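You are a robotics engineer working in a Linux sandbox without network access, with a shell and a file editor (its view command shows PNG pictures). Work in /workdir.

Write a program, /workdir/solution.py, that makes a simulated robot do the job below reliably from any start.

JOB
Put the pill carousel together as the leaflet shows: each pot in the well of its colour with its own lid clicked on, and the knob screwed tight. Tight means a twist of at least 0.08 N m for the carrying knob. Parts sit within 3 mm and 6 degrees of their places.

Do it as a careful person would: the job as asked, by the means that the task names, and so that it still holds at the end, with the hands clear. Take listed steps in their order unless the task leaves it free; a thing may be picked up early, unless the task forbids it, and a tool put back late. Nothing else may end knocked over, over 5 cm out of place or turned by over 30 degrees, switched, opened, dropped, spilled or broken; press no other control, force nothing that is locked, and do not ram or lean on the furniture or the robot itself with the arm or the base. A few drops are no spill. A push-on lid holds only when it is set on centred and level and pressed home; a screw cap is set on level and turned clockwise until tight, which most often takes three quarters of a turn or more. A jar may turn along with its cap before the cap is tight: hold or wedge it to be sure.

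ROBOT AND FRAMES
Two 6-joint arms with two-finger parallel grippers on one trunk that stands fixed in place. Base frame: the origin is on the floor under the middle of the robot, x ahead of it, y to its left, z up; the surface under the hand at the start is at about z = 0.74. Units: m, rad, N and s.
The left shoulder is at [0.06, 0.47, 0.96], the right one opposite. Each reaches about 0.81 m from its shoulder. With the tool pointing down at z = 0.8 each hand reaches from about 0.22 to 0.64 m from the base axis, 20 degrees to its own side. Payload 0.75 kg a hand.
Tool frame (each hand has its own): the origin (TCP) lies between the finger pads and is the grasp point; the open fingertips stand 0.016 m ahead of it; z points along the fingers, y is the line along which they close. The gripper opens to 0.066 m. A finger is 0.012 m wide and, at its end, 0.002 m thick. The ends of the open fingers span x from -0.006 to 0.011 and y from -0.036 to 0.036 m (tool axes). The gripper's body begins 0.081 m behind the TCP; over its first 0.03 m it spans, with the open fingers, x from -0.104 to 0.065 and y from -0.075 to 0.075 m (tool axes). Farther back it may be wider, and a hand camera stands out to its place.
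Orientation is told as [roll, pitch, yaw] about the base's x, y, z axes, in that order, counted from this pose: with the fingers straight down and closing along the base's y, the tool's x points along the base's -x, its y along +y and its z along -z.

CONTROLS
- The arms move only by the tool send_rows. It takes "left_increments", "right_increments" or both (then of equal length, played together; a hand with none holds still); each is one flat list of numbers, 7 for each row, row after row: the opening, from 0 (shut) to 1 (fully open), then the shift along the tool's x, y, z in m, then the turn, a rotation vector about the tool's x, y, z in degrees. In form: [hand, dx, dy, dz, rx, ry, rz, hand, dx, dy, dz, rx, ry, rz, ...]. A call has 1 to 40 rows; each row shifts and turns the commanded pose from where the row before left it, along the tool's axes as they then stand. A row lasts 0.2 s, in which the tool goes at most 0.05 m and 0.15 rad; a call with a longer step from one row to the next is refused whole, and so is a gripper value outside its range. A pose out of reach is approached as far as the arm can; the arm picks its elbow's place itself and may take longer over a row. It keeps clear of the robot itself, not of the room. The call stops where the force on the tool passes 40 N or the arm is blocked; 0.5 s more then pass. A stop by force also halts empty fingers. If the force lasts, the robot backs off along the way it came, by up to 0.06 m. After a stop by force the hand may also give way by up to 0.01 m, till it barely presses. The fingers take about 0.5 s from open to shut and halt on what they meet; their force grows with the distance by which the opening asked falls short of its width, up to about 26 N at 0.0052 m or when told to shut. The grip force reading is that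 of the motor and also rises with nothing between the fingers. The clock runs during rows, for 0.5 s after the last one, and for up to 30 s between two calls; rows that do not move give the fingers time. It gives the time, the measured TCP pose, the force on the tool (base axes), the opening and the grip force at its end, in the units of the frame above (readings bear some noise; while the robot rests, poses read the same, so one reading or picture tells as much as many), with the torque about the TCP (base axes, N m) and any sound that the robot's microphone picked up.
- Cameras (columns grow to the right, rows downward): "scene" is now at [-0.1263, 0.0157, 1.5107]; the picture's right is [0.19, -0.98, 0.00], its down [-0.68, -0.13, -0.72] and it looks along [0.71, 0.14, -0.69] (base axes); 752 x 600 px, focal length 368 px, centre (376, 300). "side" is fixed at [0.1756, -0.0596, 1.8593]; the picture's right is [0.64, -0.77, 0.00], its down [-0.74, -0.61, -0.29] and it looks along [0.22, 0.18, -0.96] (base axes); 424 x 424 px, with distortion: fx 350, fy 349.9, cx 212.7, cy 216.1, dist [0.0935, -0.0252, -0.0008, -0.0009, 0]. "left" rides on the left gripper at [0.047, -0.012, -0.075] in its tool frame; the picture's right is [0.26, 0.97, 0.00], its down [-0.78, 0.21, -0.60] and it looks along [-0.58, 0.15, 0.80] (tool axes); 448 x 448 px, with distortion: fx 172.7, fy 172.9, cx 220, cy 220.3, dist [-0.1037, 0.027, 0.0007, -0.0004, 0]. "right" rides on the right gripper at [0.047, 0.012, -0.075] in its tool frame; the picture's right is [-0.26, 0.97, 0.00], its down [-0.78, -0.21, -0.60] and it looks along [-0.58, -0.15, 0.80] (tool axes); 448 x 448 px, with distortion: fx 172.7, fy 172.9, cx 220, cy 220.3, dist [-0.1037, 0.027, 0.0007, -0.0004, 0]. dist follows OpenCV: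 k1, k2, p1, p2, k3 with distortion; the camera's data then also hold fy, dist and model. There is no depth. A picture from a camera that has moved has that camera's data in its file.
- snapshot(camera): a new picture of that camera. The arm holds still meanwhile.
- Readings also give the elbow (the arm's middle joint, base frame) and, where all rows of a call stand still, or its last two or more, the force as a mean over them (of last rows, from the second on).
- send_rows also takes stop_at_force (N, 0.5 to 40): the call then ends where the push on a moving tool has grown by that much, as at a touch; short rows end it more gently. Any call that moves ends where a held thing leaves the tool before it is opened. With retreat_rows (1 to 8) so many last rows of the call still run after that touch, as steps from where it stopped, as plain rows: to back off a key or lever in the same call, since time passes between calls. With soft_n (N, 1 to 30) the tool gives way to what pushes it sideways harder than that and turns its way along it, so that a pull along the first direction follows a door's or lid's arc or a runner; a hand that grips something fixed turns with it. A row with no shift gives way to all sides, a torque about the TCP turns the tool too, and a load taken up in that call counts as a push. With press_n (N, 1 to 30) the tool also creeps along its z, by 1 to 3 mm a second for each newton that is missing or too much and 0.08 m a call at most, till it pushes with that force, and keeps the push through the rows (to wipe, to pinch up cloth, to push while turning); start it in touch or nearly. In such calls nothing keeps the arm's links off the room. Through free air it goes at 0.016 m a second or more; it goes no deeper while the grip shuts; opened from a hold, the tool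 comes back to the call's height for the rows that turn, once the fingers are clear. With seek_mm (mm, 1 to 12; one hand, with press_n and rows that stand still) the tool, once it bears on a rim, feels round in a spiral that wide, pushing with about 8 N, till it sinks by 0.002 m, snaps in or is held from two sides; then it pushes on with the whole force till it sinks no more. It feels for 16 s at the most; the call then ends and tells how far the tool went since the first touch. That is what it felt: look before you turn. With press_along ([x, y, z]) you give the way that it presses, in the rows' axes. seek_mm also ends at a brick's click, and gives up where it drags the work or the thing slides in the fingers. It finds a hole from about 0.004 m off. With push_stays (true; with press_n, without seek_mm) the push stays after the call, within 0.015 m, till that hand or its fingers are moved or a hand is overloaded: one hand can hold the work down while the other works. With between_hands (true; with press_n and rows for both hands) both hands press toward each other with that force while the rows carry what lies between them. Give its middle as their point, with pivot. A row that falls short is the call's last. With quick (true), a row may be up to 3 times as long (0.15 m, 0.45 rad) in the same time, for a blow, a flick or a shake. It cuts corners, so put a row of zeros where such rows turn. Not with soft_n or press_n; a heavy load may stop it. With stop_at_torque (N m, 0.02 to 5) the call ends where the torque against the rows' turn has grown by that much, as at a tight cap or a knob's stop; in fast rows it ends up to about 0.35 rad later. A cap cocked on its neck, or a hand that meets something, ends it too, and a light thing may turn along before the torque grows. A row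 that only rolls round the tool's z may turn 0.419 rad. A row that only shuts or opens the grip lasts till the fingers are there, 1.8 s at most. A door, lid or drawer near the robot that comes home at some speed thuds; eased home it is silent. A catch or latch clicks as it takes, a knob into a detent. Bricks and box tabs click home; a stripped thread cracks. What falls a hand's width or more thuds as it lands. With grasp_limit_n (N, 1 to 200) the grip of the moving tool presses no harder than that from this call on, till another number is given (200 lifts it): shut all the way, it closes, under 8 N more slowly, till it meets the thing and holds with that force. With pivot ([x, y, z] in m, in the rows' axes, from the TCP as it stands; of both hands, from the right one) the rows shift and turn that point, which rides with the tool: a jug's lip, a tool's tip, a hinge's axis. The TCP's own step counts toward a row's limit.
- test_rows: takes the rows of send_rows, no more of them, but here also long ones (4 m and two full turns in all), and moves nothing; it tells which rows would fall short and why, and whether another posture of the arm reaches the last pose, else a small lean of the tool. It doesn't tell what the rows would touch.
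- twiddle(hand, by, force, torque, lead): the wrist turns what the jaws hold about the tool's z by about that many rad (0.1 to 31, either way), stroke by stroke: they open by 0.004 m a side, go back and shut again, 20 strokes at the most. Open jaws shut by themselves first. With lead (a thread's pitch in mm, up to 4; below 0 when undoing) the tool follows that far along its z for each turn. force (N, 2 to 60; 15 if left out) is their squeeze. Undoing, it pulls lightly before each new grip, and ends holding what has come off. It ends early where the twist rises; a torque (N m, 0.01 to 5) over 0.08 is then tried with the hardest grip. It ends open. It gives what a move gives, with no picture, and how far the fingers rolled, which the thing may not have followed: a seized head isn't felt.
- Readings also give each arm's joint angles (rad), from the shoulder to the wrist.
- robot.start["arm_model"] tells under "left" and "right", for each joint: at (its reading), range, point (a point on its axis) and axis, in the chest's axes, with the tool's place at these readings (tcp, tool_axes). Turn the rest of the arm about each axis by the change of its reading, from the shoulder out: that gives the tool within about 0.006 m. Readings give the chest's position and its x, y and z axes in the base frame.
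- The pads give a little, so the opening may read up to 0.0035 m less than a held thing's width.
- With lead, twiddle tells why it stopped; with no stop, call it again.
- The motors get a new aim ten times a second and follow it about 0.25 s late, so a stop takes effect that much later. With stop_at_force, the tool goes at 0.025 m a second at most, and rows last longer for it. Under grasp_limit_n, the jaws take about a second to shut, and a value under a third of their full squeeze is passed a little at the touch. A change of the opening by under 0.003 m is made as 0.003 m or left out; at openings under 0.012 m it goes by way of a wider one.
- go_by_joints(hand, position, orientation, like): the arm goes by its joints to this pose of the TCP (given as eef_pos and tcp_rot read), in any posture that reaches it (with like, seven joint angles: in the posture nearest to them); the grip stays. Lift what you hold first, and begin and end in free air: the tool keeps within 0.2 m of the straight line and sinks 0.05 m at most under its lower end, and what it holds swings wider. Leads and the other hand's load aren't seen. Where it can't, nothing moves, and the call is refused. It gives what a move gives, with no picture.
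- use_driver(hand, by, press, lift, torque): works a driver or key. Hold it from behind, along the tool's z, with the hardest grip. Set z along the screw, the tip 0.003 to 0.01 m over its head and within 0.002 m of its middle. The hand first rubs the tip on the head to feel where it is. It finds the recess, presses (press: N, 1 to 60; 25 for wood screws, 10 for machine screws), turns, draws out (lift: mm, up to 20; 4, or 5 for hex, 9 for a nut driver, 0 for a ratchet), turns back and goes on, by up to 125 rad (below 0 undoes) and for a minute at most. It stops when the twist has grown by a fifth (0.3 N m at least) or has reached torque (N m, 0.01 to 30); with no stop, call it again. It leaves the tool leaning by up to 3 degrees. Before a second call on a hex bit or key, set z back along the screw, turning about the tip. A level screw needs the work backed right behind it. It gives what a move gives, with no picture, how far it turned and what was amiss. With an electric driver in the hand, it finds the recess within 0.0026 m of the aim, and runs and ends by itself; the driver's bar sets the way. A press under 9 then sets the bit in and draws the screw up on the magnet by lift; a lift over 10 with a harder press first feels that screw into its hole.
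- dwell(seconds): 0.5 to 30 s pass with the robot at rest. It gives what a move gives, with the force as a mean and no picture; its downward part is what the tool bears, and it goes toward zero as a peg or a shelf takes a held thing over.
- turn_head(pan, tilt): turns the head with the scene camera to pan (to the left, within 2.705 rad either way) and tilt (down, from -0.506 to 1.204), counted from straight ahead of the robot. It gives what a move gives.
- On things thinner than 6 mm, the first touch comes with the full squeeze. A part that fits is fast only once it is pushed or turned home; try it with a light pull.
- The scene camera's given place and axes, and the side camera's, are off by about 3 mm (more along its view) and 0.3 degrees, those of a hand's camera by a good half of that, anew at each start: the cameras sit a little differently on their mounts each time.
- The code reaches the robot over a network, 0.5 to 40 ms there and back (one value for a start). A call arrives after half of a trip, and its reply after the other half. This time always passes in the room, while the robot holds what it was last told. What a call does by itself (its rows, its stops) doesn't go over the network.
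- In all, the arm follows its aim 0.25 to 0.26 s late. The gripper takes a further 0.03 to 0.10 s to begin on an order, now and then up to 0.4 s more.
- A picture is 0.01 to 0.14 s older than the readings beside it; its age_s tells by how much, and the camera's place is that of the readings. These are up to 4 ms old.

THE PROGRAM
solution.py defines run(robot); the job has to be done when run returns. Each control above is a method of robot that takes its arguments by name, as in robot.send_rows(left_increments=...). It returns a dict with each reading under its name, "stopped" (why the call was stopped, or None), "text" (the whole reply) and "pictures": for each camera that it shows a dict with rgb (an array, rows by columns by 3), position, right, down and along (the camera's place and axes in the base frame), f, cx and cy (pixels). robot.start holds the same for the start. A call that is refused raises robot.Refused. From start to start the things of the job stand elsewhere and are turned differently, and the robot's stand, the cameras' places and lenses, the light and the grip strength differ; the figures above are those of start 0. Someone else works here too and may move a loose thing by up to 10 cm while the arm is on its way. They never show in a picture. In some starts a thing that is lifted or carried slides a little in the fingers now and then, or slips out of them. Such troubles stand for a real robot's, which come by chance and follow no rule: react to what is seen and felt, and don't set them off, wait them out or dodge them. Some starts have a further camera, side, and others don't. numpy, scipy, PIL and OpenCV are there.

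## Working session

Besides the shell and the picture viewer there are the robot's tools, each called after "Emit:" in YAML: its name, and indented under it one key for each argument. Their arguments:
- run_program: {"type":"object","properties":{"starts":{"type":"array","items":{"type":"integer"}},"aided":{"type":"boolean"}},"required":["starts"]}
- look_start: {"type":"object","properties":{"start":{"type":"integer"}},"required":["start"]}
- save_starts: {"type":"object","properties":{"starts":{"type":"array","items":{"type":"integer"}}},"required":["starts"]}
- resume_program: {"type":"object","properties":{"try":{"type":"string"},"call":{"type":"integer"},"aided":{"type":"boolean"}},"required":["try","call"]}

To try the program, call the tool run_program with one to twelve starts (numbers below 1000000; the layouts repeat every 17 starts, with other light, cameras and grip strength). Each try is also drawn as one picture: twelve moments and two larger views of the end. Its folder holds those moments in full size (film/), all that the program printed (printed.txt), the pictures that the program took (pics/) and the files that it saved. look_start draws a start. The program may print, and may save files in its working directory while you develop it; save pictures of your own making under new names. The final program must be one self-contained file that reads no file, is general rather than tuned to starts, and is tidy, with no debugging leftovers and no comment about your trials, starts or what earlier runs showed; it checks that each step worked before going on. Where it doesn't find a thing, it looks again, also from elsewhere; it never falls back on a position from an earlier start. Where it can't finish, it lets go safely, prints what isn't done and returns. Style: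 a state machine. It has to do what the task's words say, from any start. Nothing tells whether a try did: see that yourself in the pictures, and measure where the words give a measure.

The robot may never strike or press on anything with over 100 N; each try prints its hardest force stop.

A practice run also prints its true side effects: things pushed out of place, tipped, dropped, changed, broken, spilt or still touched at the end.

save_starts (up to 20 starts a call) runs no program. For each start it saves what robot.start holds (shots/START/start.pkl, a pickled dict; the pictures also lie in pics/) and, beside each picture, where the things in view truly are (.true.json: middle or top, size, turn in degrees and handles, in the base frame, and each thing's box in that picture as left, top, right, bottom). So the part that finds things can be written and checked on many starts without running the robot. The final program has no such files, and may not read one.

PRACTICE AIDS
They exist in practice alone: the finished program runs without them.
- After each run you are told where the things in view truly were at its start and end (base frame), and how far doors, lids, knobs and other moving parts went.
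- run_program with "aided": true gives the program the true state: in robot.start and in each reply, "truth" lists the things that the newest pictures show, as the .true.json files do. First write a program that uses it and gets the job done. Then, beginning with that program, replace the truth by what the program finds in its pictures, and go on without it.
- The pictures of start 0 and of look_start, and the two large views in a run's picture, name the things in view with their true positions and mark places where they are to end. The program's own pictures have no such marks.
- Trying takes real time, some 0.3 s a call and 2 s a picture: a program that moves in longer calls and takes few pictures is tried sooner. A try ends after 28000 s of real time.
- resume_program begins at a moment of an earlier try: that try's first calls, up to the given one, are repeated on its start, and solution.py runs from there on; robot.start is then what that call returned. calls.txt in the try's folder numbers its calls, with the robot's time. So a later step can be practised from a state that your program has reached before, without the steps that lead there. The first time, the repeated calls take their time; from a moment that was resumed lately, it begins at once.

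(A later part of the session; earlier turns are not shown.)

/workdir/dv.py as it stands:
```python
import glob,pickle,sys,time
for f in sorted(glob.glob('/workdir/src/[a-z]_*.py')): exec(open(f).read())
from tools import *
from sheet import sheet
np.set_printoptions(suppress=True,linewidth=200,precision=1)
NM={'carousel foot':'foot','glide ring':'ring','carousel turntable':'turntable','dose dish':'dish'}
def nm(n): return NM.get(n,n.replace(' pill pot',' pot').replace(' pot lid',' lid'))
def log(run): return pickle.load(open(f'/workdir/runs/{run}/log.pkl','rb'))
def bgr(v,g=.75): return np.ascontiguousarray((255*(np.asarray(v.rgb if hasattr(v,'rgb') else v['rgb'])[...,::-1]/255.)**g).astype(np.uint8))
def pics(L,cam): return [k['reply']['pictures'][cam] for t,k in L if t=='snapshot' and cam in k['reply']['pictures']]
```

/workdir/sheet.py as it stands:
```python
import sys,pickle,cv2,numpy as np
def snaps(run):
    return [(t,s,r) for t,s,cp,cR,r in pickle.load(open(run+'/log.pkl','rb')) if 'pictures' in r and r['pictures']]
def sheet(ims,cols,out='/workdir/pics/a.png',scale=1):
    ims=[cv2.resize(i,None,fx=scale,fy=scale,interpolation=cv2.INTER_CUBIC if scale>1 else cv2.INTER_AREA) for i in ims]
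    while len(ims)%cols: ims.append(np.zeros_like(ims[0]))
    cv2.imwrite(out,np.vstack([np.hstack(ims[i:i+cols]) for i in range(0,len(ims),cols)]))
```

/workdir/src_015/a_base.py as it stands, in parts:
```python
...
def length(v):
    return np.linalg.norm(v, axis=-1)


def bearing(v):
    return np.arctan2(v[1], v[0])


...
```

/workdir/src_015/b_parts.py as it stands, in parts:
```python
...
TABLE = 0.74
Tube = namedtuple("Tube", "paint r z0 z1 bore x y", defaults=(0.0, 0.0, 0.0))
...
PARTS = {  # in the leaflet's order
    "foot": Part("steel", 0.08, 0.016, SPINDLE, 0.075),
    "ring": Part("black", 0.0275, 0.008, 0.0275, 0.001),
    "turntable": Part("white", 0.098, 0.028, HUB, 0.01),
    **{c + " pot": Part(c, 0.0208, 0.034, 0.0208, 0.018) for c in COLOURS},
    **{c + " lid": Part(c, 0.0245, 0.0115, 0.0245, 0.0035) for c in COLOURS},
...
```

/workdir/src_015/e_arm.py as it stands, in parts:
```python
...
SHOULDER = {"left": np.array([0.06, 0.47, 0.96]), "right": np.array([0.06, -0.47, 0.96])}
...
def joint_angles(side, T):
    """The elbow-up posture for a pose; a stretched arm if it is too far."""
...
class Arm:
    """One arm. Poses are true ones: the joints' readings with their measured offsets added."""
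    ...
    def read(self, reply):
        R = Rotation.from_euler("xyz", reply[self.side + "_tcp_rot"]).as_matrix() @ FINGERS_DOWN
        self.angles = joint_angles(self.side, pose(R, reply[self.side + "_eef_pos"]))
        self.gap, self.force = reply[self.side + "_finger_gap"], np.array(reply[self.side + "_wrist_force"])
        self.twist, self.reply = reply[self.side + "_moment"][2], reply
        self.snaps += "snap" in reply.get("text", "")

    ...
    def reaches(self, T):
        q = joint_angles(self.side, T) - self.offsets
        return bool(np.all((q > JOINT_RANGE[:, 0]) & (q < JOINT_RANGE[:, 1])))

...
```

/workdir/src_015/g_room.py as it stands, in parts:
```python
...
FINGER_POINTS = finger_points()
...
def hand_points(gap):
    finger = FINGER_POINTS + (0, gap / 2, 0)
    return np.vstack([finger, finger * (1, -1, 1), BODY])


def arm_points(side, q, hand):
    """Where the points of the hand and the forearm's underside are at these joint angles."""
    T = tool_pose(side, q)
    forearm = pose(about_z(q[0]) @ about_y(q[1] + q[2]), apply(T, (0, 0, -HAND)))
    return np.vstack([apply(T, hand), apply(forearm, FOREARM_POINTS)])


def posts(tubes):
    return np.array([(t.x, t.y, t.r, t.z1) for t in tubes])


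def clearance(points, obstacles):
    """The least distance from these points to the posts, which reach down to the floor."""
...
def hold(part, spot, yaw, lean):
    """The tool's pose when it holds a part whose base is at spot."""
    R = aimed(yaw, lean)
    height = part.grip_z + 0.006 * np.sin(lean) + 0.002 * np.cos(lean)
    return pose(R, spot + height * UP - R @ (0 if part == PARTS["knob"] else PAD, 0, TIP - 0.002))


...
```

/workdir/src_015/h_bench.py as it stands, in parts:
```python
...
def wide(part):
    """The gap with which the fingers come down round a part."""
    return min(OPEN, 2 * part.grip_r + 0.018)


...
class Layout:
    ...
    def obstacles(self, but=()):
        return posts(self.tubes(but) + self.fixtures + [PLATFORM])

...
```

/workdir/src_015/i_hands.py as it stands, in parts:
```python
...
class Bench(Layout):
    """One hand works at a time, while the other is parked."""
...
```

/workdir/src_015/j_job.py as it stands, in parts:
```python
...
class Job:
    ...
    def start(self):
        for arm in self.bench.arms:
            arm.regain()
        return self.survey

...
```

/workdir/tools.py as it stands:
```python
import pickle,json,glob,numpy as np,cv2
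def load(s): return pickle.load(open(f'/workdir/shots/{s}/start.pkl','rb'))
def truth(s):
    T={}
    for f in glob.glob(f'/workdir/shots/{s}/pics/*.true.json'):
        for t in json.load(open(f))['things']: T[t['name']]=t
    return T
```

```bash
cd /workdir && grep -v -E "STATE|grasp miss|hover|^\[[0-9.]*\] down" runs/015_start5/dev.txt | cut -c1-190 | sed -n 1,260p
```

```text
[0.0] === start None
[1.5] === survey None
[56.5] === plan None
[56.5] === pick long column
[56.5] stance left lean 0.2 cost 0.1
[73.6] locate long column q 0.98 [-0.04  0.16 -1.07 -0.47 -1.14 -0.  ] z 0.7389
[78.3] in hand long column q 1.00 [ 0.15 -0.12 -0.01] slid q 1.00 [ 0.13 -0.13 -0.22  5.15  2.79 -5.57] T[0.355, 0.072, 0.779]/0/-95.0
[78.3] === park_part long column
[81.7] in hand long column q 0.96 [-0.  0. -0.] slid q 0.96 [ 0.04  0.06 -0.35  1.9   5.36 -2.01] T[0.423, 0.335, 0.78]/0/-53.0
[86.1] === plan long column
[86.1] === drag_foot long column
[88.7] locate foot q 1.00 [ 0.22  0.51 -1.32 -0.57  0.4   0.  ] z 0.7387
[102.7] locate foot q 1.00 [-0.56  0.1  -1.5  -0.53  0.66 -0.  ] z 0.7385
[102.7] === plan long column
[102.7] === drag_foot long column
[104.2] locate foot q 1.00 [ 0.44 -0.15  0.03 -0.68  0.47 -0.  ] z 0.7385
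[113.4] locate foot q 1.00 [ 0.33  0.01 -1.74 -2.5  -2.56 -0.  ] z 0.7383
[113.4] === plan long column
[113.4] === pick ring
[113.4] stance left lean 0.1 cost 0.4
[116.8] locate ring q 0.97 [-0.56  0.5  -0.14 -0.62 -0.92  0.  ] z 0.7399
[122.0] in hand ring q 0.98 [ 0.08 -0.19 -0.38] slid q 0.99 [  0.44  -0.4   -0.98 -17.48 -16.25   6.4 ] T[0.352, 0.294, 0.765]/0/-86.0
[122.0] === fit ring
[125.8] in hand ring q 0.81 [0. 0. 0.] slid q 0.77 [ -0.03   0.04  -0.19 -15.22 -15.86   8.07] T[0.409, 0.129, 0.887]/0/-83.0
[125.8] locate foot q 1.00 [-0.06  0.06 -0.04 -0.6   0.32 -0.  ] z 0.7382
[131.4] === lower ring
[134.1] released above seat 0.029409491939008894 [-0.23  0.13 -0.45  6.92  2.94  5.79] [ 1.1 -1.9  3.8]
[134.1] === release ring
[137.5] === check ring
[137.5] locate foot q 1.00 [ 0.13  0.07  0.24 -0.58  0.26 -0.  ] z 0.7385
[137.5] seated ring q 0.00 [0. 0. 0. 0. 0. 0.] T[0.41, 0.129, 0.76]/0/-83.0 T[0.556, 0.421, 0.754]/0/-64.0
[137.5] === plan ring
[137.5] === pick turntable
[137.5] stance left lean 0.2 cost 0.1
[142.4] locate turntable q 0.83 [-0.27  0.65  0.1  -1.43 -1.1  10.91] z 0.7401
[147.1] in hand turntable q 0.77 [-0.05  0.19 -0.34] slid q 0.79 [ 0.02  0.09 -0.11 -0.69 -8.13  1.93] T[0.555, 0.421, 0.77]/0/-64.0
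[147.1] === fit turntable
[152.6] in hand turntable q 0.76 [-0. -0.  0.] slid q 0.78 [ 0.07 -0.09  0.13 -6.14 -6.39 -0.24] T[0.411, 0.131, 0.895]/0/-103.0
[156.4] === lower turntable
[159.3] released above seat 0.01290892112729982 [ 0.63 -0.35  0.22 -1.81  0.28  1.09] [-0.8  0.3  2.1]
[159.3] === release turntable
[163.1] === check turntable
[163.1] locate foot q 0.85 [ 0.44 -0.81  1.21 -0.07 -0.63 -2.49] z 0.7397
[163.1] seated turntable q 0.85 [-0.02  0.01  0.03 -0.31 -3.17 -0.  ] T[0.41, 0.129, 0.778]/0/-103.0 T[0.41, 0.129, 0.778]/0/-103.0
[163.1] === plan turntable
[163.1] === dial green pot
[169.1] locate foot q 0.79 [-1.14  1.01 -0.2  -1.7  -1.33 -1.08] z 0.7395
[181.3] locate foot q 0.78 [ 1.09 -0.68  0.87 -1.24 -2.9  -4.59] z 0.7403
[181.3] === plan green pot
[181.3] === pick green pot
[181.3] stance right lean 0.3 cost 0.4
[192.0] locate green pot q 0.99 [ 0.59 -0.64 -0.68 -0.16 -1.17 -0.  ] z 0.7393
[197.5] in hand green pot q 0.96 [ 0.34 -0.21  0.13] slid q 0.92 [ -0.33  -0.35   0.4  -30.13  56.45 -33.36] T[0.495, -0.238, 0.774]/1/-13.0
[197.5] === fit green pot
[201.5] in hand green pot q 0.82 [ 0. -0. -0.] slid q 0.92 [  0.07  -0.44  -0.35 -77.13  17.98   6.93] T[0.392, 0.064, 0.83]/0/36.0
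[201.5] locate foot q 0.43 [ 1.31 -0.9  -0.99  0.36 -0.29 -7.48] z 0.7394
[201.5] !! Setback the foot is not where it was
[201.5] === recover green pot
[201.5] === fit green pot
[204.0] in hand green pot q 0.85 [ 0. -0. -0.] slid q 0.88 [  0.18  -0.14  -0.39 -48.58  11.42 -25.61] T[0.393, 0.064, 0.829]/0/36.0
[204.0] locate foot q 0.46 [ 1.37 -0.66 -1.03  1.11 -0.34 -7.71] z 0.7393
[208.4] === turn_on green pot
[208.4] === release green pot
[211.7] === check green pot
[211.7] locate foot q 0.44 [-0.23  0.28 -0.75 -1.02 -0.07 -0.55] z 0.7386
[211.7] !! Setback the foot is not where it was
[211.7] === recover green pot
[215.9] === survey green pot
[224.1] carousel from the head 0.867741935483871 [-2.23  0.56  0.    0.   -0.    5.43]
[224.1] === plan green pot
[224.1] === dial yellow pot
[232.8] locate foot q 0.47 [ 2.38 -0.58 -0.33 -1.06  0.02 -7.28] z 0.7390
[246.1] locate foot q 0.46 [ 0.22  0.51 -0.64  0.64 -0.74 19.3 ] z 0.7384
[246.1] === plan yellow pot
[246.1] === pick yellow pot
[246.1] stance right lean 0.4 cost 0.6
[251.5] locate yellow pot q 0.99 [-0.49 -0.46 -0.27 -0.51 -1.64  0.  ] z 0.7397
[257.3] in hand yellow pot q 0.92 [ 1.17  0.04 -0.02] slid q 0.99 [ -0.17  -0.26   0.81 -36.62  64.25 -21.69] T[0.601, -0.161, 0.778]/0/-59.0
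[257.3] === fit yellow pot
[261.1] in hand yellow pot q 0.86 [-0.  0.  0.] slid q 0.90 [ -0.17  -0.5    0.13 -53.75  12.07 -17.55] T[0.396, 0.064, 0.827]/0/-12.0
[261.1] locate foot q 0.60 [-0.62  0.44  0.82  0.71 -0.95  0.3 ] z 0.7392
[267.4] === turn_on yellow pot
[267.4] === release yellow pot
[271.0] === check yellow pot
[271.0] locate foot q 0.55 [ -0.26  -1.28  -0.32   1.13   0.85 -20.43] z 0.7388
[271.0] seated yellow pot q 0.93 [-0.23 -1.15  0.53 -3.02  8.45  0.  ] T[0.394, 0.063, 0.786]/0/-11.0 T[0.41, 0.129, 0.778]/0/89.0
[271.0] === plan yellow pot
[271.0] === dial orange pot
[285.7] locate foot q 0.81 [-1.65  1.88  0.43 -0.51 -3.24  5.58] z 0.7393
[299.4] locate foot q 0.72 [ -0.15  -0.46   0.15  -1.47   0.44 -15.06] z 0.7394
[299.4] === plan orange pot
[299.4] === pick orange pot
[299.4] stance left lean 0.3 cost 0.8
[304.4] locate orange pot q 0.98 [-1.77  1.27  0.27 -1.5  -0.97  0.  ] z 0.7403
[310.9] in hand orange pot q 0.83 [ 0.83 -0.22 -0.37] slid q 0.85 [-0.08  0.16  0.16 55.44 59.4  20.41] T[0.525, 0.033, 0.781]/0/-95.0
[310.9] === fit orange pot
[316.6] in hand orange pot q 0.76 [-0.  0. -0.] slid q 0.77 [-0.64  0.43 -0.17 46.01 88.67 22.76] T[0.348, 0.16, 0.828]/0/-79.0
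[316.6] locate foot q 0.79 [ 0.82  0.22  0.65 -1.19 -0.94  0.03] z 0.7401
[322.7] === turn_on orange pot
[322.7] === release orange pot
[325.6] === check orange pot
[325.6] locate foot q 0.80 [-0.37  0.18 -0.05  0.17 -1.78 -0.6 ] z 0.7400
[325.6] seated orange pot q 1.00 [ -1.18   0.09   1.3    3.93 -26.68  -0.  ] T[0.351, 0.16, 0.786]/0/-79.0 T[0.41, 0.13, 0.778]/0/-66.0
[325.6] === plan orange pot
[325.6] === pick orange lid
[325.6] stance right lean 0.7 cost 1.1
[337.4] locate orange lid q 0.80 [-7.81  0.53 -0.76 -0.4   0.15  0.  ] z 0.7392
[343.0] in hand orange lid q 0.51 [-0.29 -0.85  0.94] slid q 0.52 [-0.38 -1.1   1.34  6.88 -2.37 11.11] T[0.59, -0.066, 0.764]/0/9.0
[343.0] === park_part orange lid
[347.6] in hand orange lid q 0.49 [-0. -0. -0.] slid q 0.47 [-0.56  0.63 -0.86 -7.79 -6.91 -1.54] T[0.383, -0.023, 0.766]/0/69.0
[352.0] === plan orange lid
[352.0] === pick blue pot
[352.0] stance right lean 0.5 cost 0.4
[358.4] locate blue pot q 0.03 [12.2  33.58  0.5  -0.    0.    0.  ] z 0.7405
[358.4] !! Setback the blue pot is not where it was
[358.4] === recover blue pot
[361.9] === survey blue pot
[368.7] carousel from the head 0.8842105263157894 [-0.87 -0.27  0.    0.   -0.   -7.12]
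[368.7] === plan blue pot
[368.7] === pick blue pot
[368.7] stance right lean 0.7 cost 0.7
[375.9] locate blue pot q 0.99 [-0.03 -2.38  0.43  0.36 -0.43  0.  ] z 0.7404
[380.5] in hand blue pot q 0.85 [ 1.09 -0.02  0.77] slid q 0.99 [ -1.    -0.47   1.32 -33.38  74.6  -11.76] T[0.696, -0.19, 0.775]/1/-64.0
[380.5] === park_part blue pot
[386.9] in hand blue pot q 0.77 [ 0. -0. -0.] slid q 0.78 [  0.08  -0.83   0.2  -29.82  -5.86 -23.24] T[0.277, 0.048, 0.778]/0/14.0
[391.5] === plan blue pot
[391.5] === pick purple pot
[391.5] stance right lean 0.4 cost 0.2
[395.5] locate purple pot q 0.99 [ 0.18 -0.42 -1.26 -0.12 -0.76 -0.  ] z 0.7387
[400.1] in hand purple pot q 0.91 [ 0.62 -0.16  0.39] slid q 1.00 [ -0.6   -0.71   1.16 -50.64  55.36 -32.21] T[0.522, -0.046, 0.775]/0/94.0
[400.1] === park_part purple pot
[403.8] in hand purple pot q 0.90 [-0.  0. -0.] slid q 0.91 [ -0.14  -0.22  -0.04 -27.31   4.39 -26.82] T[0.274, -0.022, 0.78]/0/133.0
[409.1] === plan purple pot
[409.1] === pick yellow lid
[409.1] stance right lean 0.2 cost 0.1
[412.8] locate yellow lid q 1.00 [ 0.26 -0.58 -1.37 -0.14  0.17 -0.  ] z 0.7386
[418.2] in hand yellow lid q 1.00 [-0.31 -0.43  0.39] slid q 1.00 [-0.48 -0.47  0.65 -7.35  9.09 -2.11] T[0.453, -0.154, 0.765]/0/-33.0
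[418.2] === park_part yellow lid
[420.2] in hand yellow lid q 1.00 [-0. -0. -0.] slid q 1.00 [-0.07 -0.04  0.12 -5.12  6.69 -0.91] T[0.513, -0.121, 0.764]/1/-34.0
[425.1] === plan yellow lid
[425.1] === pick yellow lid
[425.1] stance right lean 0.2 cost 0.1
[426.6] locate yellow lid q 0.99 [-0.55 -0.26 -1.49 -0.24  0.09 -0.  ] z 0.7385
[431.0] in hand yellow lid q 1.00 [-0.02 -0.16  0.26] slid q 1.00 [-0.25 -0.24  0.59 -8.62 11.35 -2.32] T[0.514, -0.121, 0.767]/0/-35.0
[431.0] === park_part yellow lid
[432.5] in hand yellow lid q 1.00 [-0.  0.  0.] slid q 1.00 [-0.2  -0.1   0.3  -8.29 10.79 -1.29] T[0.515, -0.119, 0.769]/0/-34.0
[437.4] === plan yellow lid
[437.4] === pick yellow lid
[437.4] stance right lean 0.2 cost 0.1
[438.9] locate yellow lid q 0.99 [-0.03  0.23 -1.23 -0.52  0.22 -0.  ] z 0.7388
[446.0] in hand yellow lid q 1.00 [-0.51 -0.65  0.29] slid q 1.00 [ -0.82  -0.74   0.74 -12.03  15.74  -2.8 ] T[0.512, -0.12, 0.764]/1/-34.0
[446.0] === park_part yellow lid
[447.5] in hand yellow lid q 1.00 [0. 0. 0.] slid q 1.00 [-0.14 -0.03  0.19 -7.17  9.19 -0.62] T[0.514, -0.119, 0.766]/0/-34.0
[452.4] === plan yellow lid
[452.4] === pick yellow lid
[452.4] stance right lean 0.2 cost 0.1
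[453.8] locate yellow lid q 0.99 [ 0.05  0.49 -1.08 -0.27  0.2  -0.  ] z 0.7389
[459.8] in hand yellow lid q 1.00 [ 0.03 -0.19  0.46] slid q 1.00 [ -0.33  -0.35   1.06 -15.88  20.6   -4.42] T[0.514, -0.119, 0.767]/0/-35.0
[459.8] === park_part yellow lid
[461.2] in hand yellow lid q 1.00 [-0.  0. -0.] slid q 1.00 [ -0.18  -0.07   0.33 -10.27  13.37  -2.7 ] T[0.513, -0.12, 0.764]/0/-35.0
[465.7] === plan yellow lid
[465.7] === pick yellow lid
[465.7] stance right lean 0.2 cost 0.1
[467.2] locate yellow lid q 0.98 [-0.04  0.48 -0.91 -0.22  0.4  -0.  ] z 0.7391
[471.6] in hand yellow lid q 1.00 [-0.01 -0.14 -0.06] slid q 1.00 [-0.26 -0.22  0.27 -9.25 11.96 -0.85] T[0.513, -0.12, 0.767]/0/-35.0
[471.6] === park_part yellow lid
[473.1] in hand yellow lid q 1.00 [ 0. -0.  0.] slid q 1.00 [-0.15 -0.08  0.25 -6.82  8.87 -1.43] T[0.513, -0.121, 0.763]/0/-35.0
[477.9] === plan yellow lid
[477.9] === pick yellow lid
[477.9] stance right lean 0.2 cost 0.1
[479.4] locate yellow lid q 0.99 [ 0.11  0.55 -1.68 -0.56  0.13 -0.  ] z 0.7383
[483.8] in hand yellow lid q 1.00 [ 0.4  -0.01  1.1 ] slid q 1.00 [ 0.1  -0.07  1.5  -9.19 12.03  1.74] T[0.517, -0.121, 0.766]/1/-35.0
[483.8] === park_part yellow lid
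[485.3] in hand yellow lid q 1.00 [ 0. -0. -0.] slid q 1.00 [-0.03 -0.04  0.05 -2.5   3.25 -0.64] T[0.515, -0.119, 0.769]/1/-35.0
[489.8] === plan yellow lid
[489.8] === pick yellow lid
[489.8] stance right lean 0.2 cost 0.1
[491.2] locate yellow lid q 0.99 [-0.6   0.12 -1.44 -0.16  0.15 -0.  ] z 0.7386
[496.6] in hand yellow lid q 1.00 [-0.22 -0.43  0.58] slid q 1.00 [ -0.52  -0.53   1.02 -11.75  15.24  -3.83] T[0.513, -0.121, 0.763]/1/-35.0
[496.6] === park_part yellow lid
[498.0] in hand yellow lid q 1.00 [-0.  0. -0.] slid q 1.00 [-0.18 -0.1   0.29 -8.41 10.99 -1.16] T[0.513, -0.119, 0.765]/0/-35.0
[502.5] === plan yellow lid
[502.5] === pick yellow lid
[502.5] stance right lean 0.2 cost 0.1
[504.0] locate yellow lid q 0.99 [ 0.13  0.42 -1.4  -0.23  0.39 -0.  ] z 0.7386
[511.2] in hand yellow lid q 1.00 [ 0.05 -0.15  0.61] slid q 1.00 [-0.14 -0.19  0.89 -5.92  7.63  0.1 ] T[0.513, -0.118, 0.767]/0/-35.0
[511.2] === park_part yellow lid
[512.6] in hand yellow lid q 1.00 [-0. -0. -0.] slid q 1.00 [-0.12 -0.07  0.19 -5.34  6.94  0.66] T[0.515, -0.119, 0.766]/0/-35.0
[516.7] === plan yellow lid
[516.7] === pick yellow lid
[516.7] stance right lean 0.2 cost 0.1
[518.2] locate yellow lid q 0.99 [-0.41  0.1  -1.05 -0.88  0.08 -0.  ] z 0.7389
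[523.5] in hand yellow lid q 1.00 [0.55 0.23 0.4 ] slid q 1.00 [ 0.44  0.23  0.53 -2.53  3.27 -0.76] T[0.514, -0.119, 0.765]/0/-35.0
[523.5] === park_part yellow lid
[525.0] in hand yellow lid q 1.00 [0. 0. 0.] slid q 1.00 [ 0.07  0.05 -0.11  2.34 -3.03  0.7 ] T[0.513, -0.119, 0.768]/1/-36.0
[529.8] === plan yellow lid
[529.8] === pick yellow lid
[529.8] stance right lean 0.2 cost 0.1
[531.3] locate yellow lid q 1.00 [ 0.11  0.61 -1.48 -0.16  0.26 -0.  ] z 0.7385
[536.7] in hand yellow lid q 1.00 [1.25 0.78 1.23] slid q 1.00 [ 1.18  0.8   1.28  0.66 -0.86  1.73] T[0.511, -0.118, 0.765]/0/-35.0
[536.7] === park_part yellow lid
[538.1] in hand yellow lid q 1.00 [-0.  0.  0.] slid q 1.00 [ 0.01  0.03 -0.01  3.32 -4.32  0.46] T[0.513, -0.12, 0.763]/0/-35.0
[543.0] === plan yellow lid
[543.0] === pick yellow lid
[543.0] stance right lean 0.2 cost 0.1
[544.5] locate yellow lid q 1.00 [-0.47  0.39 -1.13 -0.26  0.37 -0.  ] z 0.7389
[551.7] in hand yellow lid q 1.00 [0.76 0.45 0.21] slid q 1.00 [ 0.52  0.36  0.57 -8.12 10.56 -4.65] T[0.511, -0.121, 0.764]/0/-35.0
[551.7] === park_part yellow lid
[553.1] in hand yellow lid q 1.00 [-0.  0. -0.] slid q 1.00 [-0.05 -0.01  0.07 -2.5   3.24 -0.79] T[0.512, -0.12, 0.766]/0/-35.0
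[558.0] === plan yellow lid
[558.0] === pick yellow lid
[558.0] stance right lean 0.2 cost 0.1
[559.5] locate yellow lid q 0.96 [-0.09  0.28 -1.52 -0.32  0.31 -0.  ] z 0.7385
[563.9] in hand yellow lid q 1.00 [ 0.19 -0.02  0.43] slid q 1.00 [ -0.11  -0.12   0.87 -10.53  13.7   -3.51] T[0.514, -0.118, 0.766]/0/-36.0
[563.9] === park_part yellow lid
[565.4] in hand yellow lid q 1.00 [ 0. -0.  0.] slid q 1.00 [ -0.31  -0.18   0.54 -11.56  15.    -6.15] T[0.513, -0.12, 0.765]/0/-36.0
[570.3] === plan yellow lid
[570.3] === pick yellow lid
[570.3] stance right lean 0.2 cost 0.1
[571.8] locate yellow lid q 0.99 [ 0.07  0.   -1.2  -0.14  0.34 -0.  ] z 0.7388
[577.3] in hand yellow lid q 1.00 [-0.17 -0.52  0.32] slid q 1.00 [ -0.56  -0.6    0.84 -13.05  16.91  -3.35] T[0.514, -0.12, 0.765]/0/-35.0
[577.3] === park_part yellow lid
[578.8] in hand yellow lid q 1.00 [0. 0. 0.] slid q 1.00 [-0.18 -0.08  0.28 -8.66 11.13  0.47] T[0.514, -0.121, 0.763]/0/-35.0
[583.6] === plan yellow lid
[583.6] === pick yellow lid
[583.6] stance right lean 0.2 cost 0.1
[585.1] locate yellow lid q 0.96 [-0.38  0.18 -1.18 -0.09  0.21 -0.  ] z 0.7388
[592.3] in hand yellow lid q 1.00 [1.7  0.98 1.43] slid q 1.00 [ 1.38  0.93  1.85 -8.5  11.03  2.19] T[0.516, -0.12, 0.766]/0/-35.0
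[592.3] === park_part yellow lid
[593.8] in hand yellow lid q 1.00 [0. 0. 0.] slid q 1.00 [-0.05 -0.02  0.07 -2.14  2.79 -0.01] T[0.513, -0.119, 0.765]/1/-35.0
[598.7] === plan yellow lid
[598.7] === pick yellow lid
[598.7] stance right lean 0.2 cost 0.1
[600.2] locate yellow lid q 1.00 [ 0.2   0.48 -1.84 -0.55  0.16 -0.  ] z 0.7382
[604.6] in hand yellow lid q 1.00 [0.66 0.15 1.13] slid q 1.00 [ 0.33  0.11  1.56 -9.91 12.73 -1.59] T[0.513, -0.119, 0.765]/0/-35.0
[604.6] === park_part yellow lid
[606.0] in hand yellow lid q 0.95 [-0.  0. -0.] slid q 0.96 [ 0.16  0.17 -0.31  5.84 -7.57  0.43] T[0.513, -0.119, 0.765]/0/-35.0
[610.5] === plan yellow lid
[610.5] === pick yellow lid
[610.5] stance right lean 0.2 cost 0.1
[612.0] locate yellow lid q 1.00 [-0.22  0.67 -1.42 -0.39  0.14 -0.  ] z 0.7386
[618.3] in hand yellow lid q 1.00 [0.65 0.29 0.35] slid q 1.00 [ 0.42  0.2   0.71 -8.52 10.86 -1.77] T[0.512, -0.118, 0.764]/0/-35.0
[618.3] === stop yellow lid
[619.8] in hand yellow lid q 1.00 [-0. -0. -0.] slid q 1.00 [ -0.27  -0.2    0.48 -10.12  13.24   0.86] T[0.512, -0.123, 0.762]/0/-35.0
```

View /workdir/runs/015_start5/film.png

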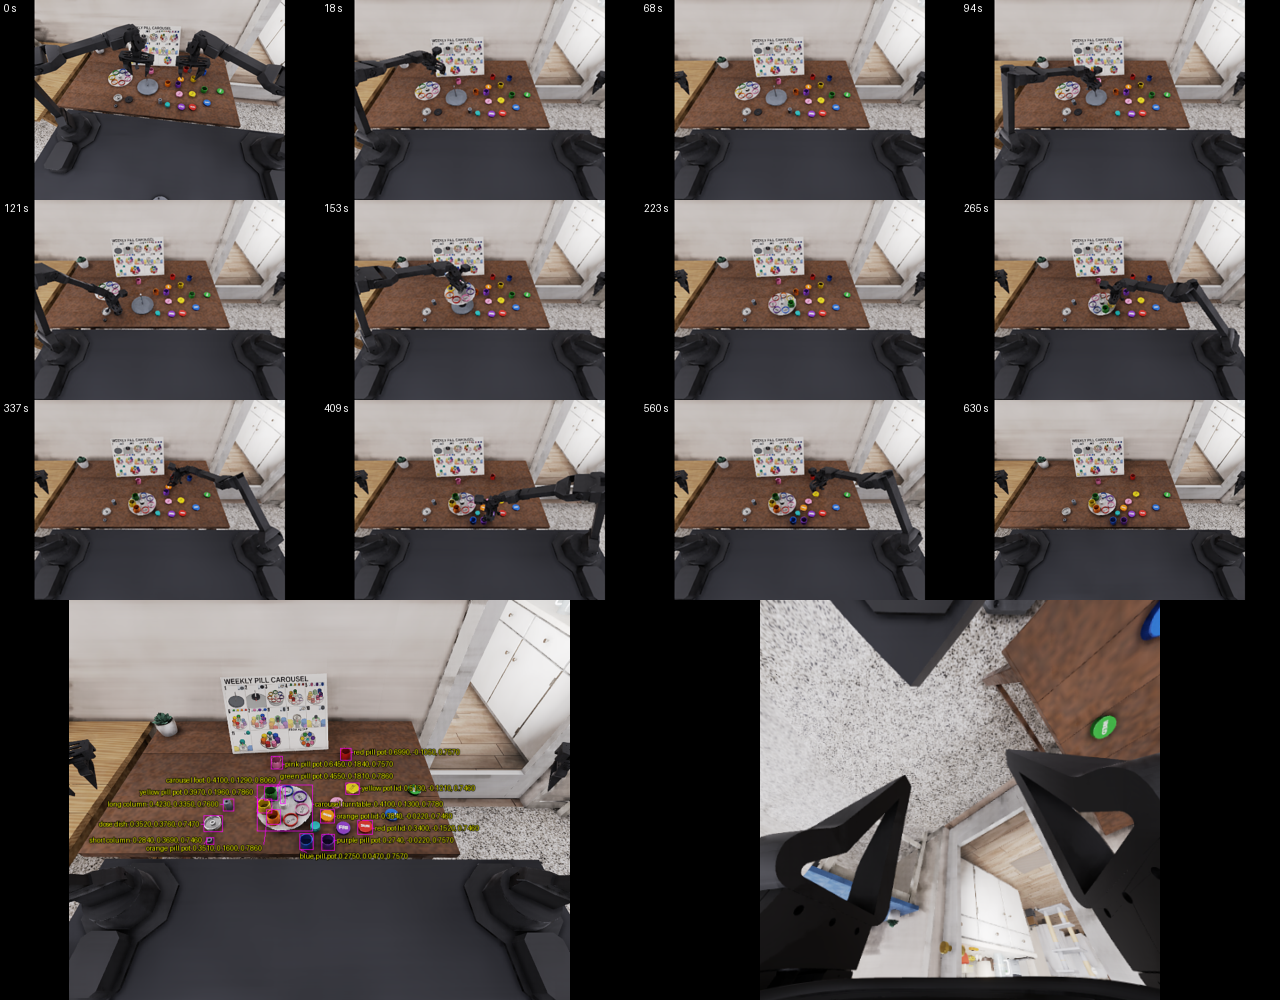

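```bash
cd /workdir && ls runs/015_start5/ | head -60; cat t14.py; cat > t16.py <<'E'
exec(open('dv.py').read())
def load(path):
    b=Bench.__new__(Bench); b.arms=[Arm.__new__(Arm),Arm.__new__(Arm)]
    d=pickle.load(open(path,'rb'))
    for a,s in zip(b.arms,d.pop('arms')): a.__dict__.update(s)
    h=d.pop('hand'); b.hand=None if h is None else b.arms[h]
    b.__dict__.update(d); b.fixtures=[Tube(*t) for t in b.fixtures]; return b
if __name__=='__main__':
    fs=sorted(glob.glob('runs/015_start5/state_*.pkl'))
    b=load(fs[-1]); np.set_printoptions(precision=3)
    print(b.at['red pot'][:3,3],[a.offsets for a in b.arms])
    P=posts(b.fixtures); print(P[length(P[:,:2]-b.at['red pot'][:2,3])<.12])
    for arm in b.arms:
        for lean in np.arange(0.4,1.3,.1):
            spot=b.at['red pot'][:3,3]; T=hold(PARTS['red pot'],spot,bearing(spot-SHOULDER[arm.side]),lean)
            q=joint_angles(arm.side,T)
            pts=arm_points(arm.side,q,hand_points(wide(PARTS['red pot'])))
            print(arm.side,'%.1f'%lean,q,q-arm.offsets,arm.reaches(T),clearance(pts,b.obstacles(but=['red pot'])),pts[2*len(FINGER_POINTS):,2].min()-TABLE)
E
python3 t16.py
```

```text
calls.txt
dev.txt
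film
film.png
log.pkl
pics
printed.txt
solution.py
state_0027.pkl
state_0039.pkl
state_0049.pkl
state_0058.pkl
state_0076.pkl
state_0091.pkl
state_0100.pkl
state_0122.pkl
state_0132.pkl
state_0148.pkl
state_0158.pkl
state_0176.pkl
state_0189.pkl
state_0196.pkl
state_0207.pkl
state_0218.pkl
state_0230.pkl
state_0241.pkl
state_0255.pkl
state_0267.pkl
state_0278.pkl
state_0289.pkl
state_0301.pkl
state_0315.pkl
state_0327.pkl
state_0339.pkl
state_0353.pkl
state_0364.pkl
state_0376.pkl
state_0390.pkl
state_0401.pkl
exec(open('/workdir/dv.py').read())
def say(*a):pass
def dump_state(*a):pass
SKIP=[]
class A:
    def __init__(s,side): s.side=side; s.offsets=np.zeros(6)
    reaches=Arm.reaches
    def __repr__(s): return s.side[0].upper()
LAY=pickle.load(open('layouts.pkl','rb'))
def sim(s,disturb=None):
    F,fx,bare=LAY[s]
    t0=time.time();b=Layout([A('left'),A('right')]);b.at=dict(F);b.fixtures=[Tube(*t) for t in fx]
    b.table=cv2.fillConvexPoly(np.zeros(bare.shape,np.uint8),cv2.convexHull(cv2.findNonZero(np.uint8(bare))),1)>0
    j=Job.__new__(Job);j.bench=b;j.name=None;j.tidied_for=np.zeros(3);out=f'{s}: ';steps=0;worst=0
    try:
      while j.to_do():
        steps+=1
        if steps>18: out+='LOOP';break
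        if disturb: out+=disturb(b,j) or ''
        if j.to_do()[0] not in b.at: out+='?';b.fitted.append(j.to_do()[0]);continue
        t1=time.time();st=j.plan();worst=max(worst,time.time()-t1)
        if st==j.drag_foot:
            d=b.to_drag(j.site)
            if not d: raise Setback('no drag')
            out+=f'drag{length(j.site-b.centre):.2f} ';b.at['foot']=pose(b.at['foot'][:3,:3],j.site)
        elif st==j.dial:
            w=b.to_dial(j.turning);b.at['foot']=swung(b.at['foot'],b.centre,w[3]);out+='d '
        elif j.errand==j.park_part:
            was=b.at.pop(j.name);f=b.to_park(j.stance.arm,j.name,j.stance.lean,j.site);b.at[j.name]=pose(was[:3,:3],f[0]);out+=f'[{j.name} {j.stance.arm}{j.stance.lean*10:.0f}] '
        else:
            d=j.stance;out+=f'{d.arm}{d.lean*10:.0f}'+(f'(c{d.cost:.0f}) ' if d.cost>3 else ' ');was=b.at.pop(j.name);b.fitted.append(j.name);steps=0
            if j.name=='turntable': b.at['foot']=pose(was[:3,:3],b.centre)
            if j.name not in STACK:
                fo=j.to_do()[0];st=fo not in STACK and fo in b.at and b.direct(fo);a=st and b.wanted_turn(st.arm,fo,st.lean)
                if a and b.to_swing(d.arm,PARTS[j.name],seat(j.name),d.lean,a): b.at['foot']=swung(b.at['foot'],b.centre,a)
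    except Setback as e: out+='FAIL '+str(e)
    print(out,'%.0fs/%.0f'%(time.time()-t0,worst),flush=True)
if __name__=='__main__':
    for s in (map(int,sys.argv[1:]) if sys.argv[1:] else LAY): sim(s)
[ 0.706 -0.098  0.74 ] [array([ 0.006, -0.001, -0.001,  0.021,  0.012,  0.019]), array([-0.003, -0.001, -0.004,  0.022, -0.024, -0.04 ])]
[[ 0.76   0.004  0.01   1.04 ]
 [ 0.772 -0.032  0.01   1.04 ]
 [ 0.772 -0.02   0.01   1.04 ]
 [ 0.772 -0.008  0.01   1.04 ]
 [ 0.784 -0.032  0.01   1.04 ]
 [ 0.796 -0.032  0.01   1.04 ]]
left 0.4 [-0.722  1.373  0.197  0.     1.171 -0.   ] [-0.728  1.374  0.199 -0.021  1.159 -0.019] False 0.03629880656117923 0.07313262515950913
left 0.5 [-0.722  1.384  0.197  0.     1.06  -0.   ] [-0.728  1.385  0.199 -0.021  1.047 -0.019] False 0.03412876512032663 0.06609748264107651
left 0.6 [-0.722  1.399  0.197 -0.     0.945 -0.   ] [-0.728  1.4    0.199 -0.021  0.933 -0.019] False 0.0391656838172606 0.05862081065158398
left 0.7 [-0.722  1.416  0.197 -0.     0.828  0.   ] [-0.728  1.417  0.199 -0.021  0.815 -0.019] False 0.03252046992494695 0.05068514920241429
left 0.8 [-0.722  1.437  0.197  0.     0.707 -0.   ] [-0.728  1.438  0.199 -0.021  0.695 -0.019] False 0.022243048997136028 0.042311440700027125
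left 0.9 [-0.722  1.461  0.197 -0.     0.583  0.   ] [-0.728  1.462  0.199 -0.021  0.571 -0.019] False 0.010541428702376177 0.033570265545993294
left 1.0 [-0.722  1.487  0.197  0.     0.457 -0.   ] [-0.728  1.488  0.199 -0.021  0.445 -0.019] False 0.007325670036221775 0.024590317783124482
left 1.1 [-0.722  1.516  0.197 -0.     0.329 -0.   ] [-0.728  1.516  0.199 -0.021  0.316 -0.019] False 0.006295529975723619 0.015561718683236525
left 1.2 [-0.722  1.546  0.197  0.     0.198 -0.   ] [-0.728  1.547  0.199 -0.021  0.186 -0.019] False 0.006010474137881843 0.006731995492309739
right 0.4 [0.522 1.373 0.197 0.    1.171 0.   ] [ 0.525  1.374  0.201 -0.022  1.195  0.04 ] False 0.04 0.0731565528550554
right 0.5 [ 0.522  1.386  0.197 -0.     1.058  0.   ] [ 0.525  1.388  0.201 -0.022  1.081  0.04 ] False 0.04 0.06490390715851824
right 0.6 [0.522 1.404 0.197 0.    0.941 0.   ] [ 0.525  1.405  0.201 -0.022  0.964  0.04 ] False 0.04 0.05578871830415599
right 0.7 [ 0.522  1.425  0.197 -0.     0.82   0.   ] [ 0.525  1.426  0.201 -0.022  0.843  0.04 ] False 0.04 0.0457692109772615
right 0.8 [ 0.522  1.268  0.564 -0.     0.51  -0.   ] [ 0.525  1.269  0.568 -0.022  0.533  0.04 ] False 0.04 0.03563407036609889
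right 0.9 [ 0.522  1.204  0.75   0.     0.287 -0.   ] [ 0.525  1.205  0.755 -0.022  0.31   0.04 ] False 0.04 0.02556560744817893
right 1.0 [ 0.522  1.179  0.866  0.     0.097 -0.   ] [ 0.525  1.18   0.87  -0.022  0.12   0.04 ] False 0.04 0.015421551521083265
right 1.1 [0.522 1.176 0.942 3.142 0.077 3.142] [0.525 1.177 0.946 3.12  0.1   3.181] False 0.04 0.005303258638456598
right 1.2 [ 0.522  1.19   0.988  3.142  0.237 -3.142] [ 0.525  1.191  0.992  3.12   0.26  -3.102] False 0.032151571926684164 -0.004688172561881365
```

```bash
cd /workdir && grep -v -E "STATE" runs/015_start6/dev.txt | cut -c1-200 | awk '/=== pick ring/{f=1} /=== pick turntable/{f=0} f' | head -70; echo ......; grep -v -E "STATE" runs/015_start6/dev.txt | cut -c1-200 | awk '/=== pick red lid/{f=1} f' | head -90
```

```text
[109.5] === pick ring
[109.5] stance left lean 0.2 cost 0.2
[113.2] locate ring q 1.00 [ 1.59  1.47  0.32 -0.64 -0.84 -0.  ] z 0.7403
[115.7] grasp miss [ 0.01  0.27 -0.63  1.33  0.9   2.01]
[118.3] in hand ring q 0.67 [ 0.28 -0.68  0.17] slid q 0.70 [ 0.22 -0.39  0.41  7.69  8.89 -4.9 ] T[0.343, 0.146, 0.763]/0/-81.0
[118.3] === fit ring
[121.9] in hand ring q 0.85 [-0.  0. -0.] slid q 0.88 [ -0.4    0.4    0.2  -12.18 -13.63  -2.13] T[0.456, 0.117, 0.887]/0/-81.0
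[121.9] locate foot q 1.00 [-0.08 -0.38  0.11 -1.58  1.53 -0.  ] z 0.7384
[123.1] hover [-0.06 -0.96  3.25]
[124.8] down [ 4.09 -0.71  0.9 ] [ 0.5 -0.7 15.3]
[135.5]    >> send_rows None ['the left tool went since the first touch: [0.0064, 0.0099, 0.0001]']
[136.2] sought [ 1.84 10.65  1.12] T[0.465, 0.123, 0.875]/2/-82.0 T[0.459, 0.117, 0.806]/0/85.0
[136.2] !! Setback the ring did not go in
[136.2] === recover ring
[136.2] === fit ring
[137.7] in hand ring q 0.86 [-0.  0. -0.] slid q 0.89 [-0.61  0.49  0.59 23.91 26.51 -6.13] T[0.456, 0.117, 0.888]/2/-82.0
[137.7] locate foot q 1.00 [-0.06  0.5  -0.18 -1.15  1.34  0.  ] z 0.7383
[138.9] hover [-0.1  -0.76  3.86]
[140.7] down [ 4.66 -0.5   0.99] [ 1.1 -1.1 16. ]
[151.6]    >> send_rows None ['the left tool went since the first touch: [0.0071, 0.0073, 0.0]']
[152.3] sought [4.81 9.75 1.24] T[0.467, 0.121, 0.875]/2/-81.0 T[0.459, 0.117, 0.806]/0/85.0
[152.3] !! Setback the ring did not go in
[152.3] === recover ring
[152.3] === fit ring
[153.8] in hand ring q 0.84 [-0.  0. -0.] slid q 0.85 [-0.66  0.61  0.7  24.11 27.12 11.39] T[0.457, 0.116, 0.889]/2/-81.0
[153.8] locate foot q 1.00 [-0.09 -0.09  0.06 -1.41  1.29 -0.  ] z 0.7383
[155.0] hover [ 0.31 -0.19  2.86]
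[156.5] down [ 0.59  1.17 -8.17] [ 2.4 -2.3  2.9]
[156.5] === lower ring
[159.4] released above seat 0.02749163173472481 [-0.51  0.16 -0.66  1.16  1.07  0.16] [ 0.8 -1.8  4.2]
[159.4] === release ring
[163.2] === check ring
[163.2] locate foot q 0.99 [ 0.08  0.05 -0.14 -3.47  7.6  -0.  ] z 0.7382
[163.2] seated ring q 0.00 [0. 0. 0. 0. 0. 0.] T[0.458, 0.117, 0.76]/0/-81.0 T[0.505, 0.364, 0.754]/0/11.0
[163.2] === plan ring
......
[620.5] === pick red lid
[620.5] stance right lean 0.4 cost 1.5
[626.5] locate red lid q 0.99 [ 0.76 -0.71 -2.27 -0.27  1.04 -0.  ] z 0.7377
[629.1] grasp miss [-0.6   0.69  1.05 -1.71  8.79 -1.29]
[631.8] in hand red lid q 1.00 [ 0.18 -0.53  0.24] slid q 1.00 [ -0.91  -0.28   1.29  -2.48  25.6  -28.48] T[0.621, -0.414, 0.765]/0/-21.0
[631.8] === fit red lid
[636.9] in hand red lid q 0.76 [0. 0. 0.] slid q 0.75 [-0.02 -0.12  0.22 -3.53  0.87 -0.21] T[0.443, 0.052, 0.843]/0/49.0
[636.9] locate foot q 0.83 [-0.59  0.96 -1.29 -2.4  -0.46  0.66] z 0.7381
[641.5] hover [-0.76  0.32  1.82]
[643.0] down [ 1.05 -0.82 -2.88] [-3.  -4.4  7.8]
[648.9]    >> send_rows stopped in row 3 (right hand): it sank and bears again, or is held from two sides; the commanded pose is now the measured one ['the right tool went since the first touch: [0.00
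[649.6] sought [ 0.67 -1.55 -7.75] T[0.445, 0.053, 0.801]/0/49.0 T[0.459, 0.117, 0.805]/0/85.0
[649.6] === click red lid
[651.6] pressed 14 0 [10.26 -0.17  0.02]
[653.7] pressed 20 0 [21.25 -0.7  -0.77]
[655.7] pressed 27 0 [30.69  1.19 -0.51]
[655.7] !! Setback the red lid did not click on
[655.7] === recover red lid
[655.7] === fit red lid
[657.5] in hand red lid q 0.52 [-0. -0. -0.] slid q 0.62 [ -0.11  -0.73   0.22 -44.59  11.32  -2.98] T[0.442, 0.052, 0.843]/4/49.0
[657.5] locate foot q 0.69 [ -1.16  -0.13   0.31  -1.34   0.43 453.72] z 0.7384
[664.4] hover [-6.49  6.79 14.95]
[666.9] down [-3.83  4.78  3.24] [-19.  -17.8   4.1]
[668.3]    >> send_rows stopped in row 3 (right hand): it sank and bears again, or is held from two sides; the commanded pose is now the measured one ['the right tool went since the first touch: [-0.0
[669.0] sought [-1.86  6.03 -1.49] T[0.467, 0.048, 0.807]/3/74.0 T[0.459, 0.117, 0.805]/0/85.0
[669.0] !! Setback the red lid did not go in
[669.0] === recover red lid
[669.0] === fit red lid
[670.7] in hand red lid q 0.58 [ 0. -0. -0.] slid q 0.67 [ -0.1    0.3   -0.57 -36.63  -7.63  13.61] T[0.462, 0.039, 0.841]/5/75.0
[670.7] locate foot q 0.77 [   2.29    0.98    0.44   -1.71   -0.84 -138.97] z 0.7389
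[675.3] hover [0.5  0.99 1.64]
[676.8] down [ 1.9   1.68 -8.36] [0.9 0.6 5.5]
[676.8] === click red lid
[678.8] pressed 14 0 [ 3.7   2.88 -0.98]
[680.9] pressed 20 0 [13.84  4.9  -1.03]
[682.9] pressed 27 0 [21.57  7.13 -0.83]
[682.9] !! Setback the red lid did not click on
[682.9] === recover red lid
[682.9] === park_part red lid
[687.3] in hand red lid q 0.52 [-0. -0. -0.] slid q 0.69 [ -0.13  -0.15  -0.28 -29.53  25.4    8.92] T[0.343, -0.017, 0.773]/4/23.0
[691.5] === plan red lid
[691.5] === dial red lid
[695.8] locate foot q 0.62 [ -2.73  -0.86   0.15  -0.44  -0.66 246.85] z 0.7390
[695.8] !! Setback the foot has moved
[695.8] === plan red lid
[695.8] === dial red lid
[699.3] locate foot q 0.62 [ 1.16 -0.13 -0.29 -0.39 -0.32 -2.51] z 0.7387
[707.3] grasp miss [-0.2   0.12 -0.56  0.21  2.63 -4.45]
[714.6] locate foot q 0.64 [  1.16  -1.3    0.57  -0.88  -1.49 -18.85] z 0.7393
[714.6] === plan red lid
[714.6] === pick red lid
[714.6] stance right lean 0.4 cost 1.6
[717.6] locate red lid q 0.36 [ 6.65  0.41 -1.07  0.68 -0.49 -0.  ] z 0.7389
[717.6] !! Setback the red lid is not where it was
[717.6] === recover red lid
[720.1] === survey red lid
[727.2] carousel from the head 0.7992565055762082 [-1.85 -0.99 -0.    0.   -0.    2.65]
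[727.2] === plan red lid
[727.2] === pick red lid
[727.2] stance right lean 0.5 cost 1.7
[733.9] locate red lid q 0.53 [-16.67  12.19  -8.61   1.12  -0.44   0.  ] z 0.7314
[733.9] !! Setback the red lid has moved
[733.9] === plan red lid
[733.9] === pick red lid
[733.9] stance right lean 0.4 cost 1.6
[736.9] locate red lid q 0.57 [14.88  5.58 -1.92  0.96 -0.94 -0.  ] z 0.7295
[736.9] !! Setback the red lid has moved
[736.9] === stop red lid
```

```bash
cd /workdir; python3 - <<'E'
import pickle
s=pickle.load(open('shots/0/start.pkl','rb'))
for j in s['arm_model']['right']['joints'] if isinstance(s['arm_model']['right'],dict) and 'joints' in s['arm_model']['right'] else [s['arm_model']['right']]: print(j)
E
```

```text
{'at': [1.07495, 0.41975, 0.0, 0.97197, 0.00349, 1.76784, 1.06919], 'range': [[-3.05433, 3.05433], [-1.81514, 1.22173], [0.0, 0.0], [0.03491, 3.10669], [-3.05433, 3.05433], [-1.8326, 2.19911], [-3.05433, 3.05433]], 'point': [[0.06, -0.47, -0.0481], [0.06, -0.47, 0.0], [0.06, -0.47, 0.0], [0.144, -0.3146, 0.2497], [0.2377, -0.1415, 0.2853], [0.2845, -0.055, 0.3032], [0.2833, -0.0565, 0.1984]], 'axis': [[0.0, 0.0, 1.0], [-0.8796, 0.4758, 0.0], [0.0, 0.0, 0.0], [-0.8796, 0.4758, 0.0], [0.4681, 0.8655, 0.1782], [-0.8799, 0.4752, 0.0035], [-0.0116, -0.0142, -0.9998]], 'slides': [False, False, False, False, False, False, False], 'tcp': [0.2822, -0.0578, 0.1034], 'tool_axes': [[-0.9999, -0.0057, 0.0109], [-0.0058, 0.9999, -0.0141], [-0.0108, -0.0142, -0.9998]]}
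```

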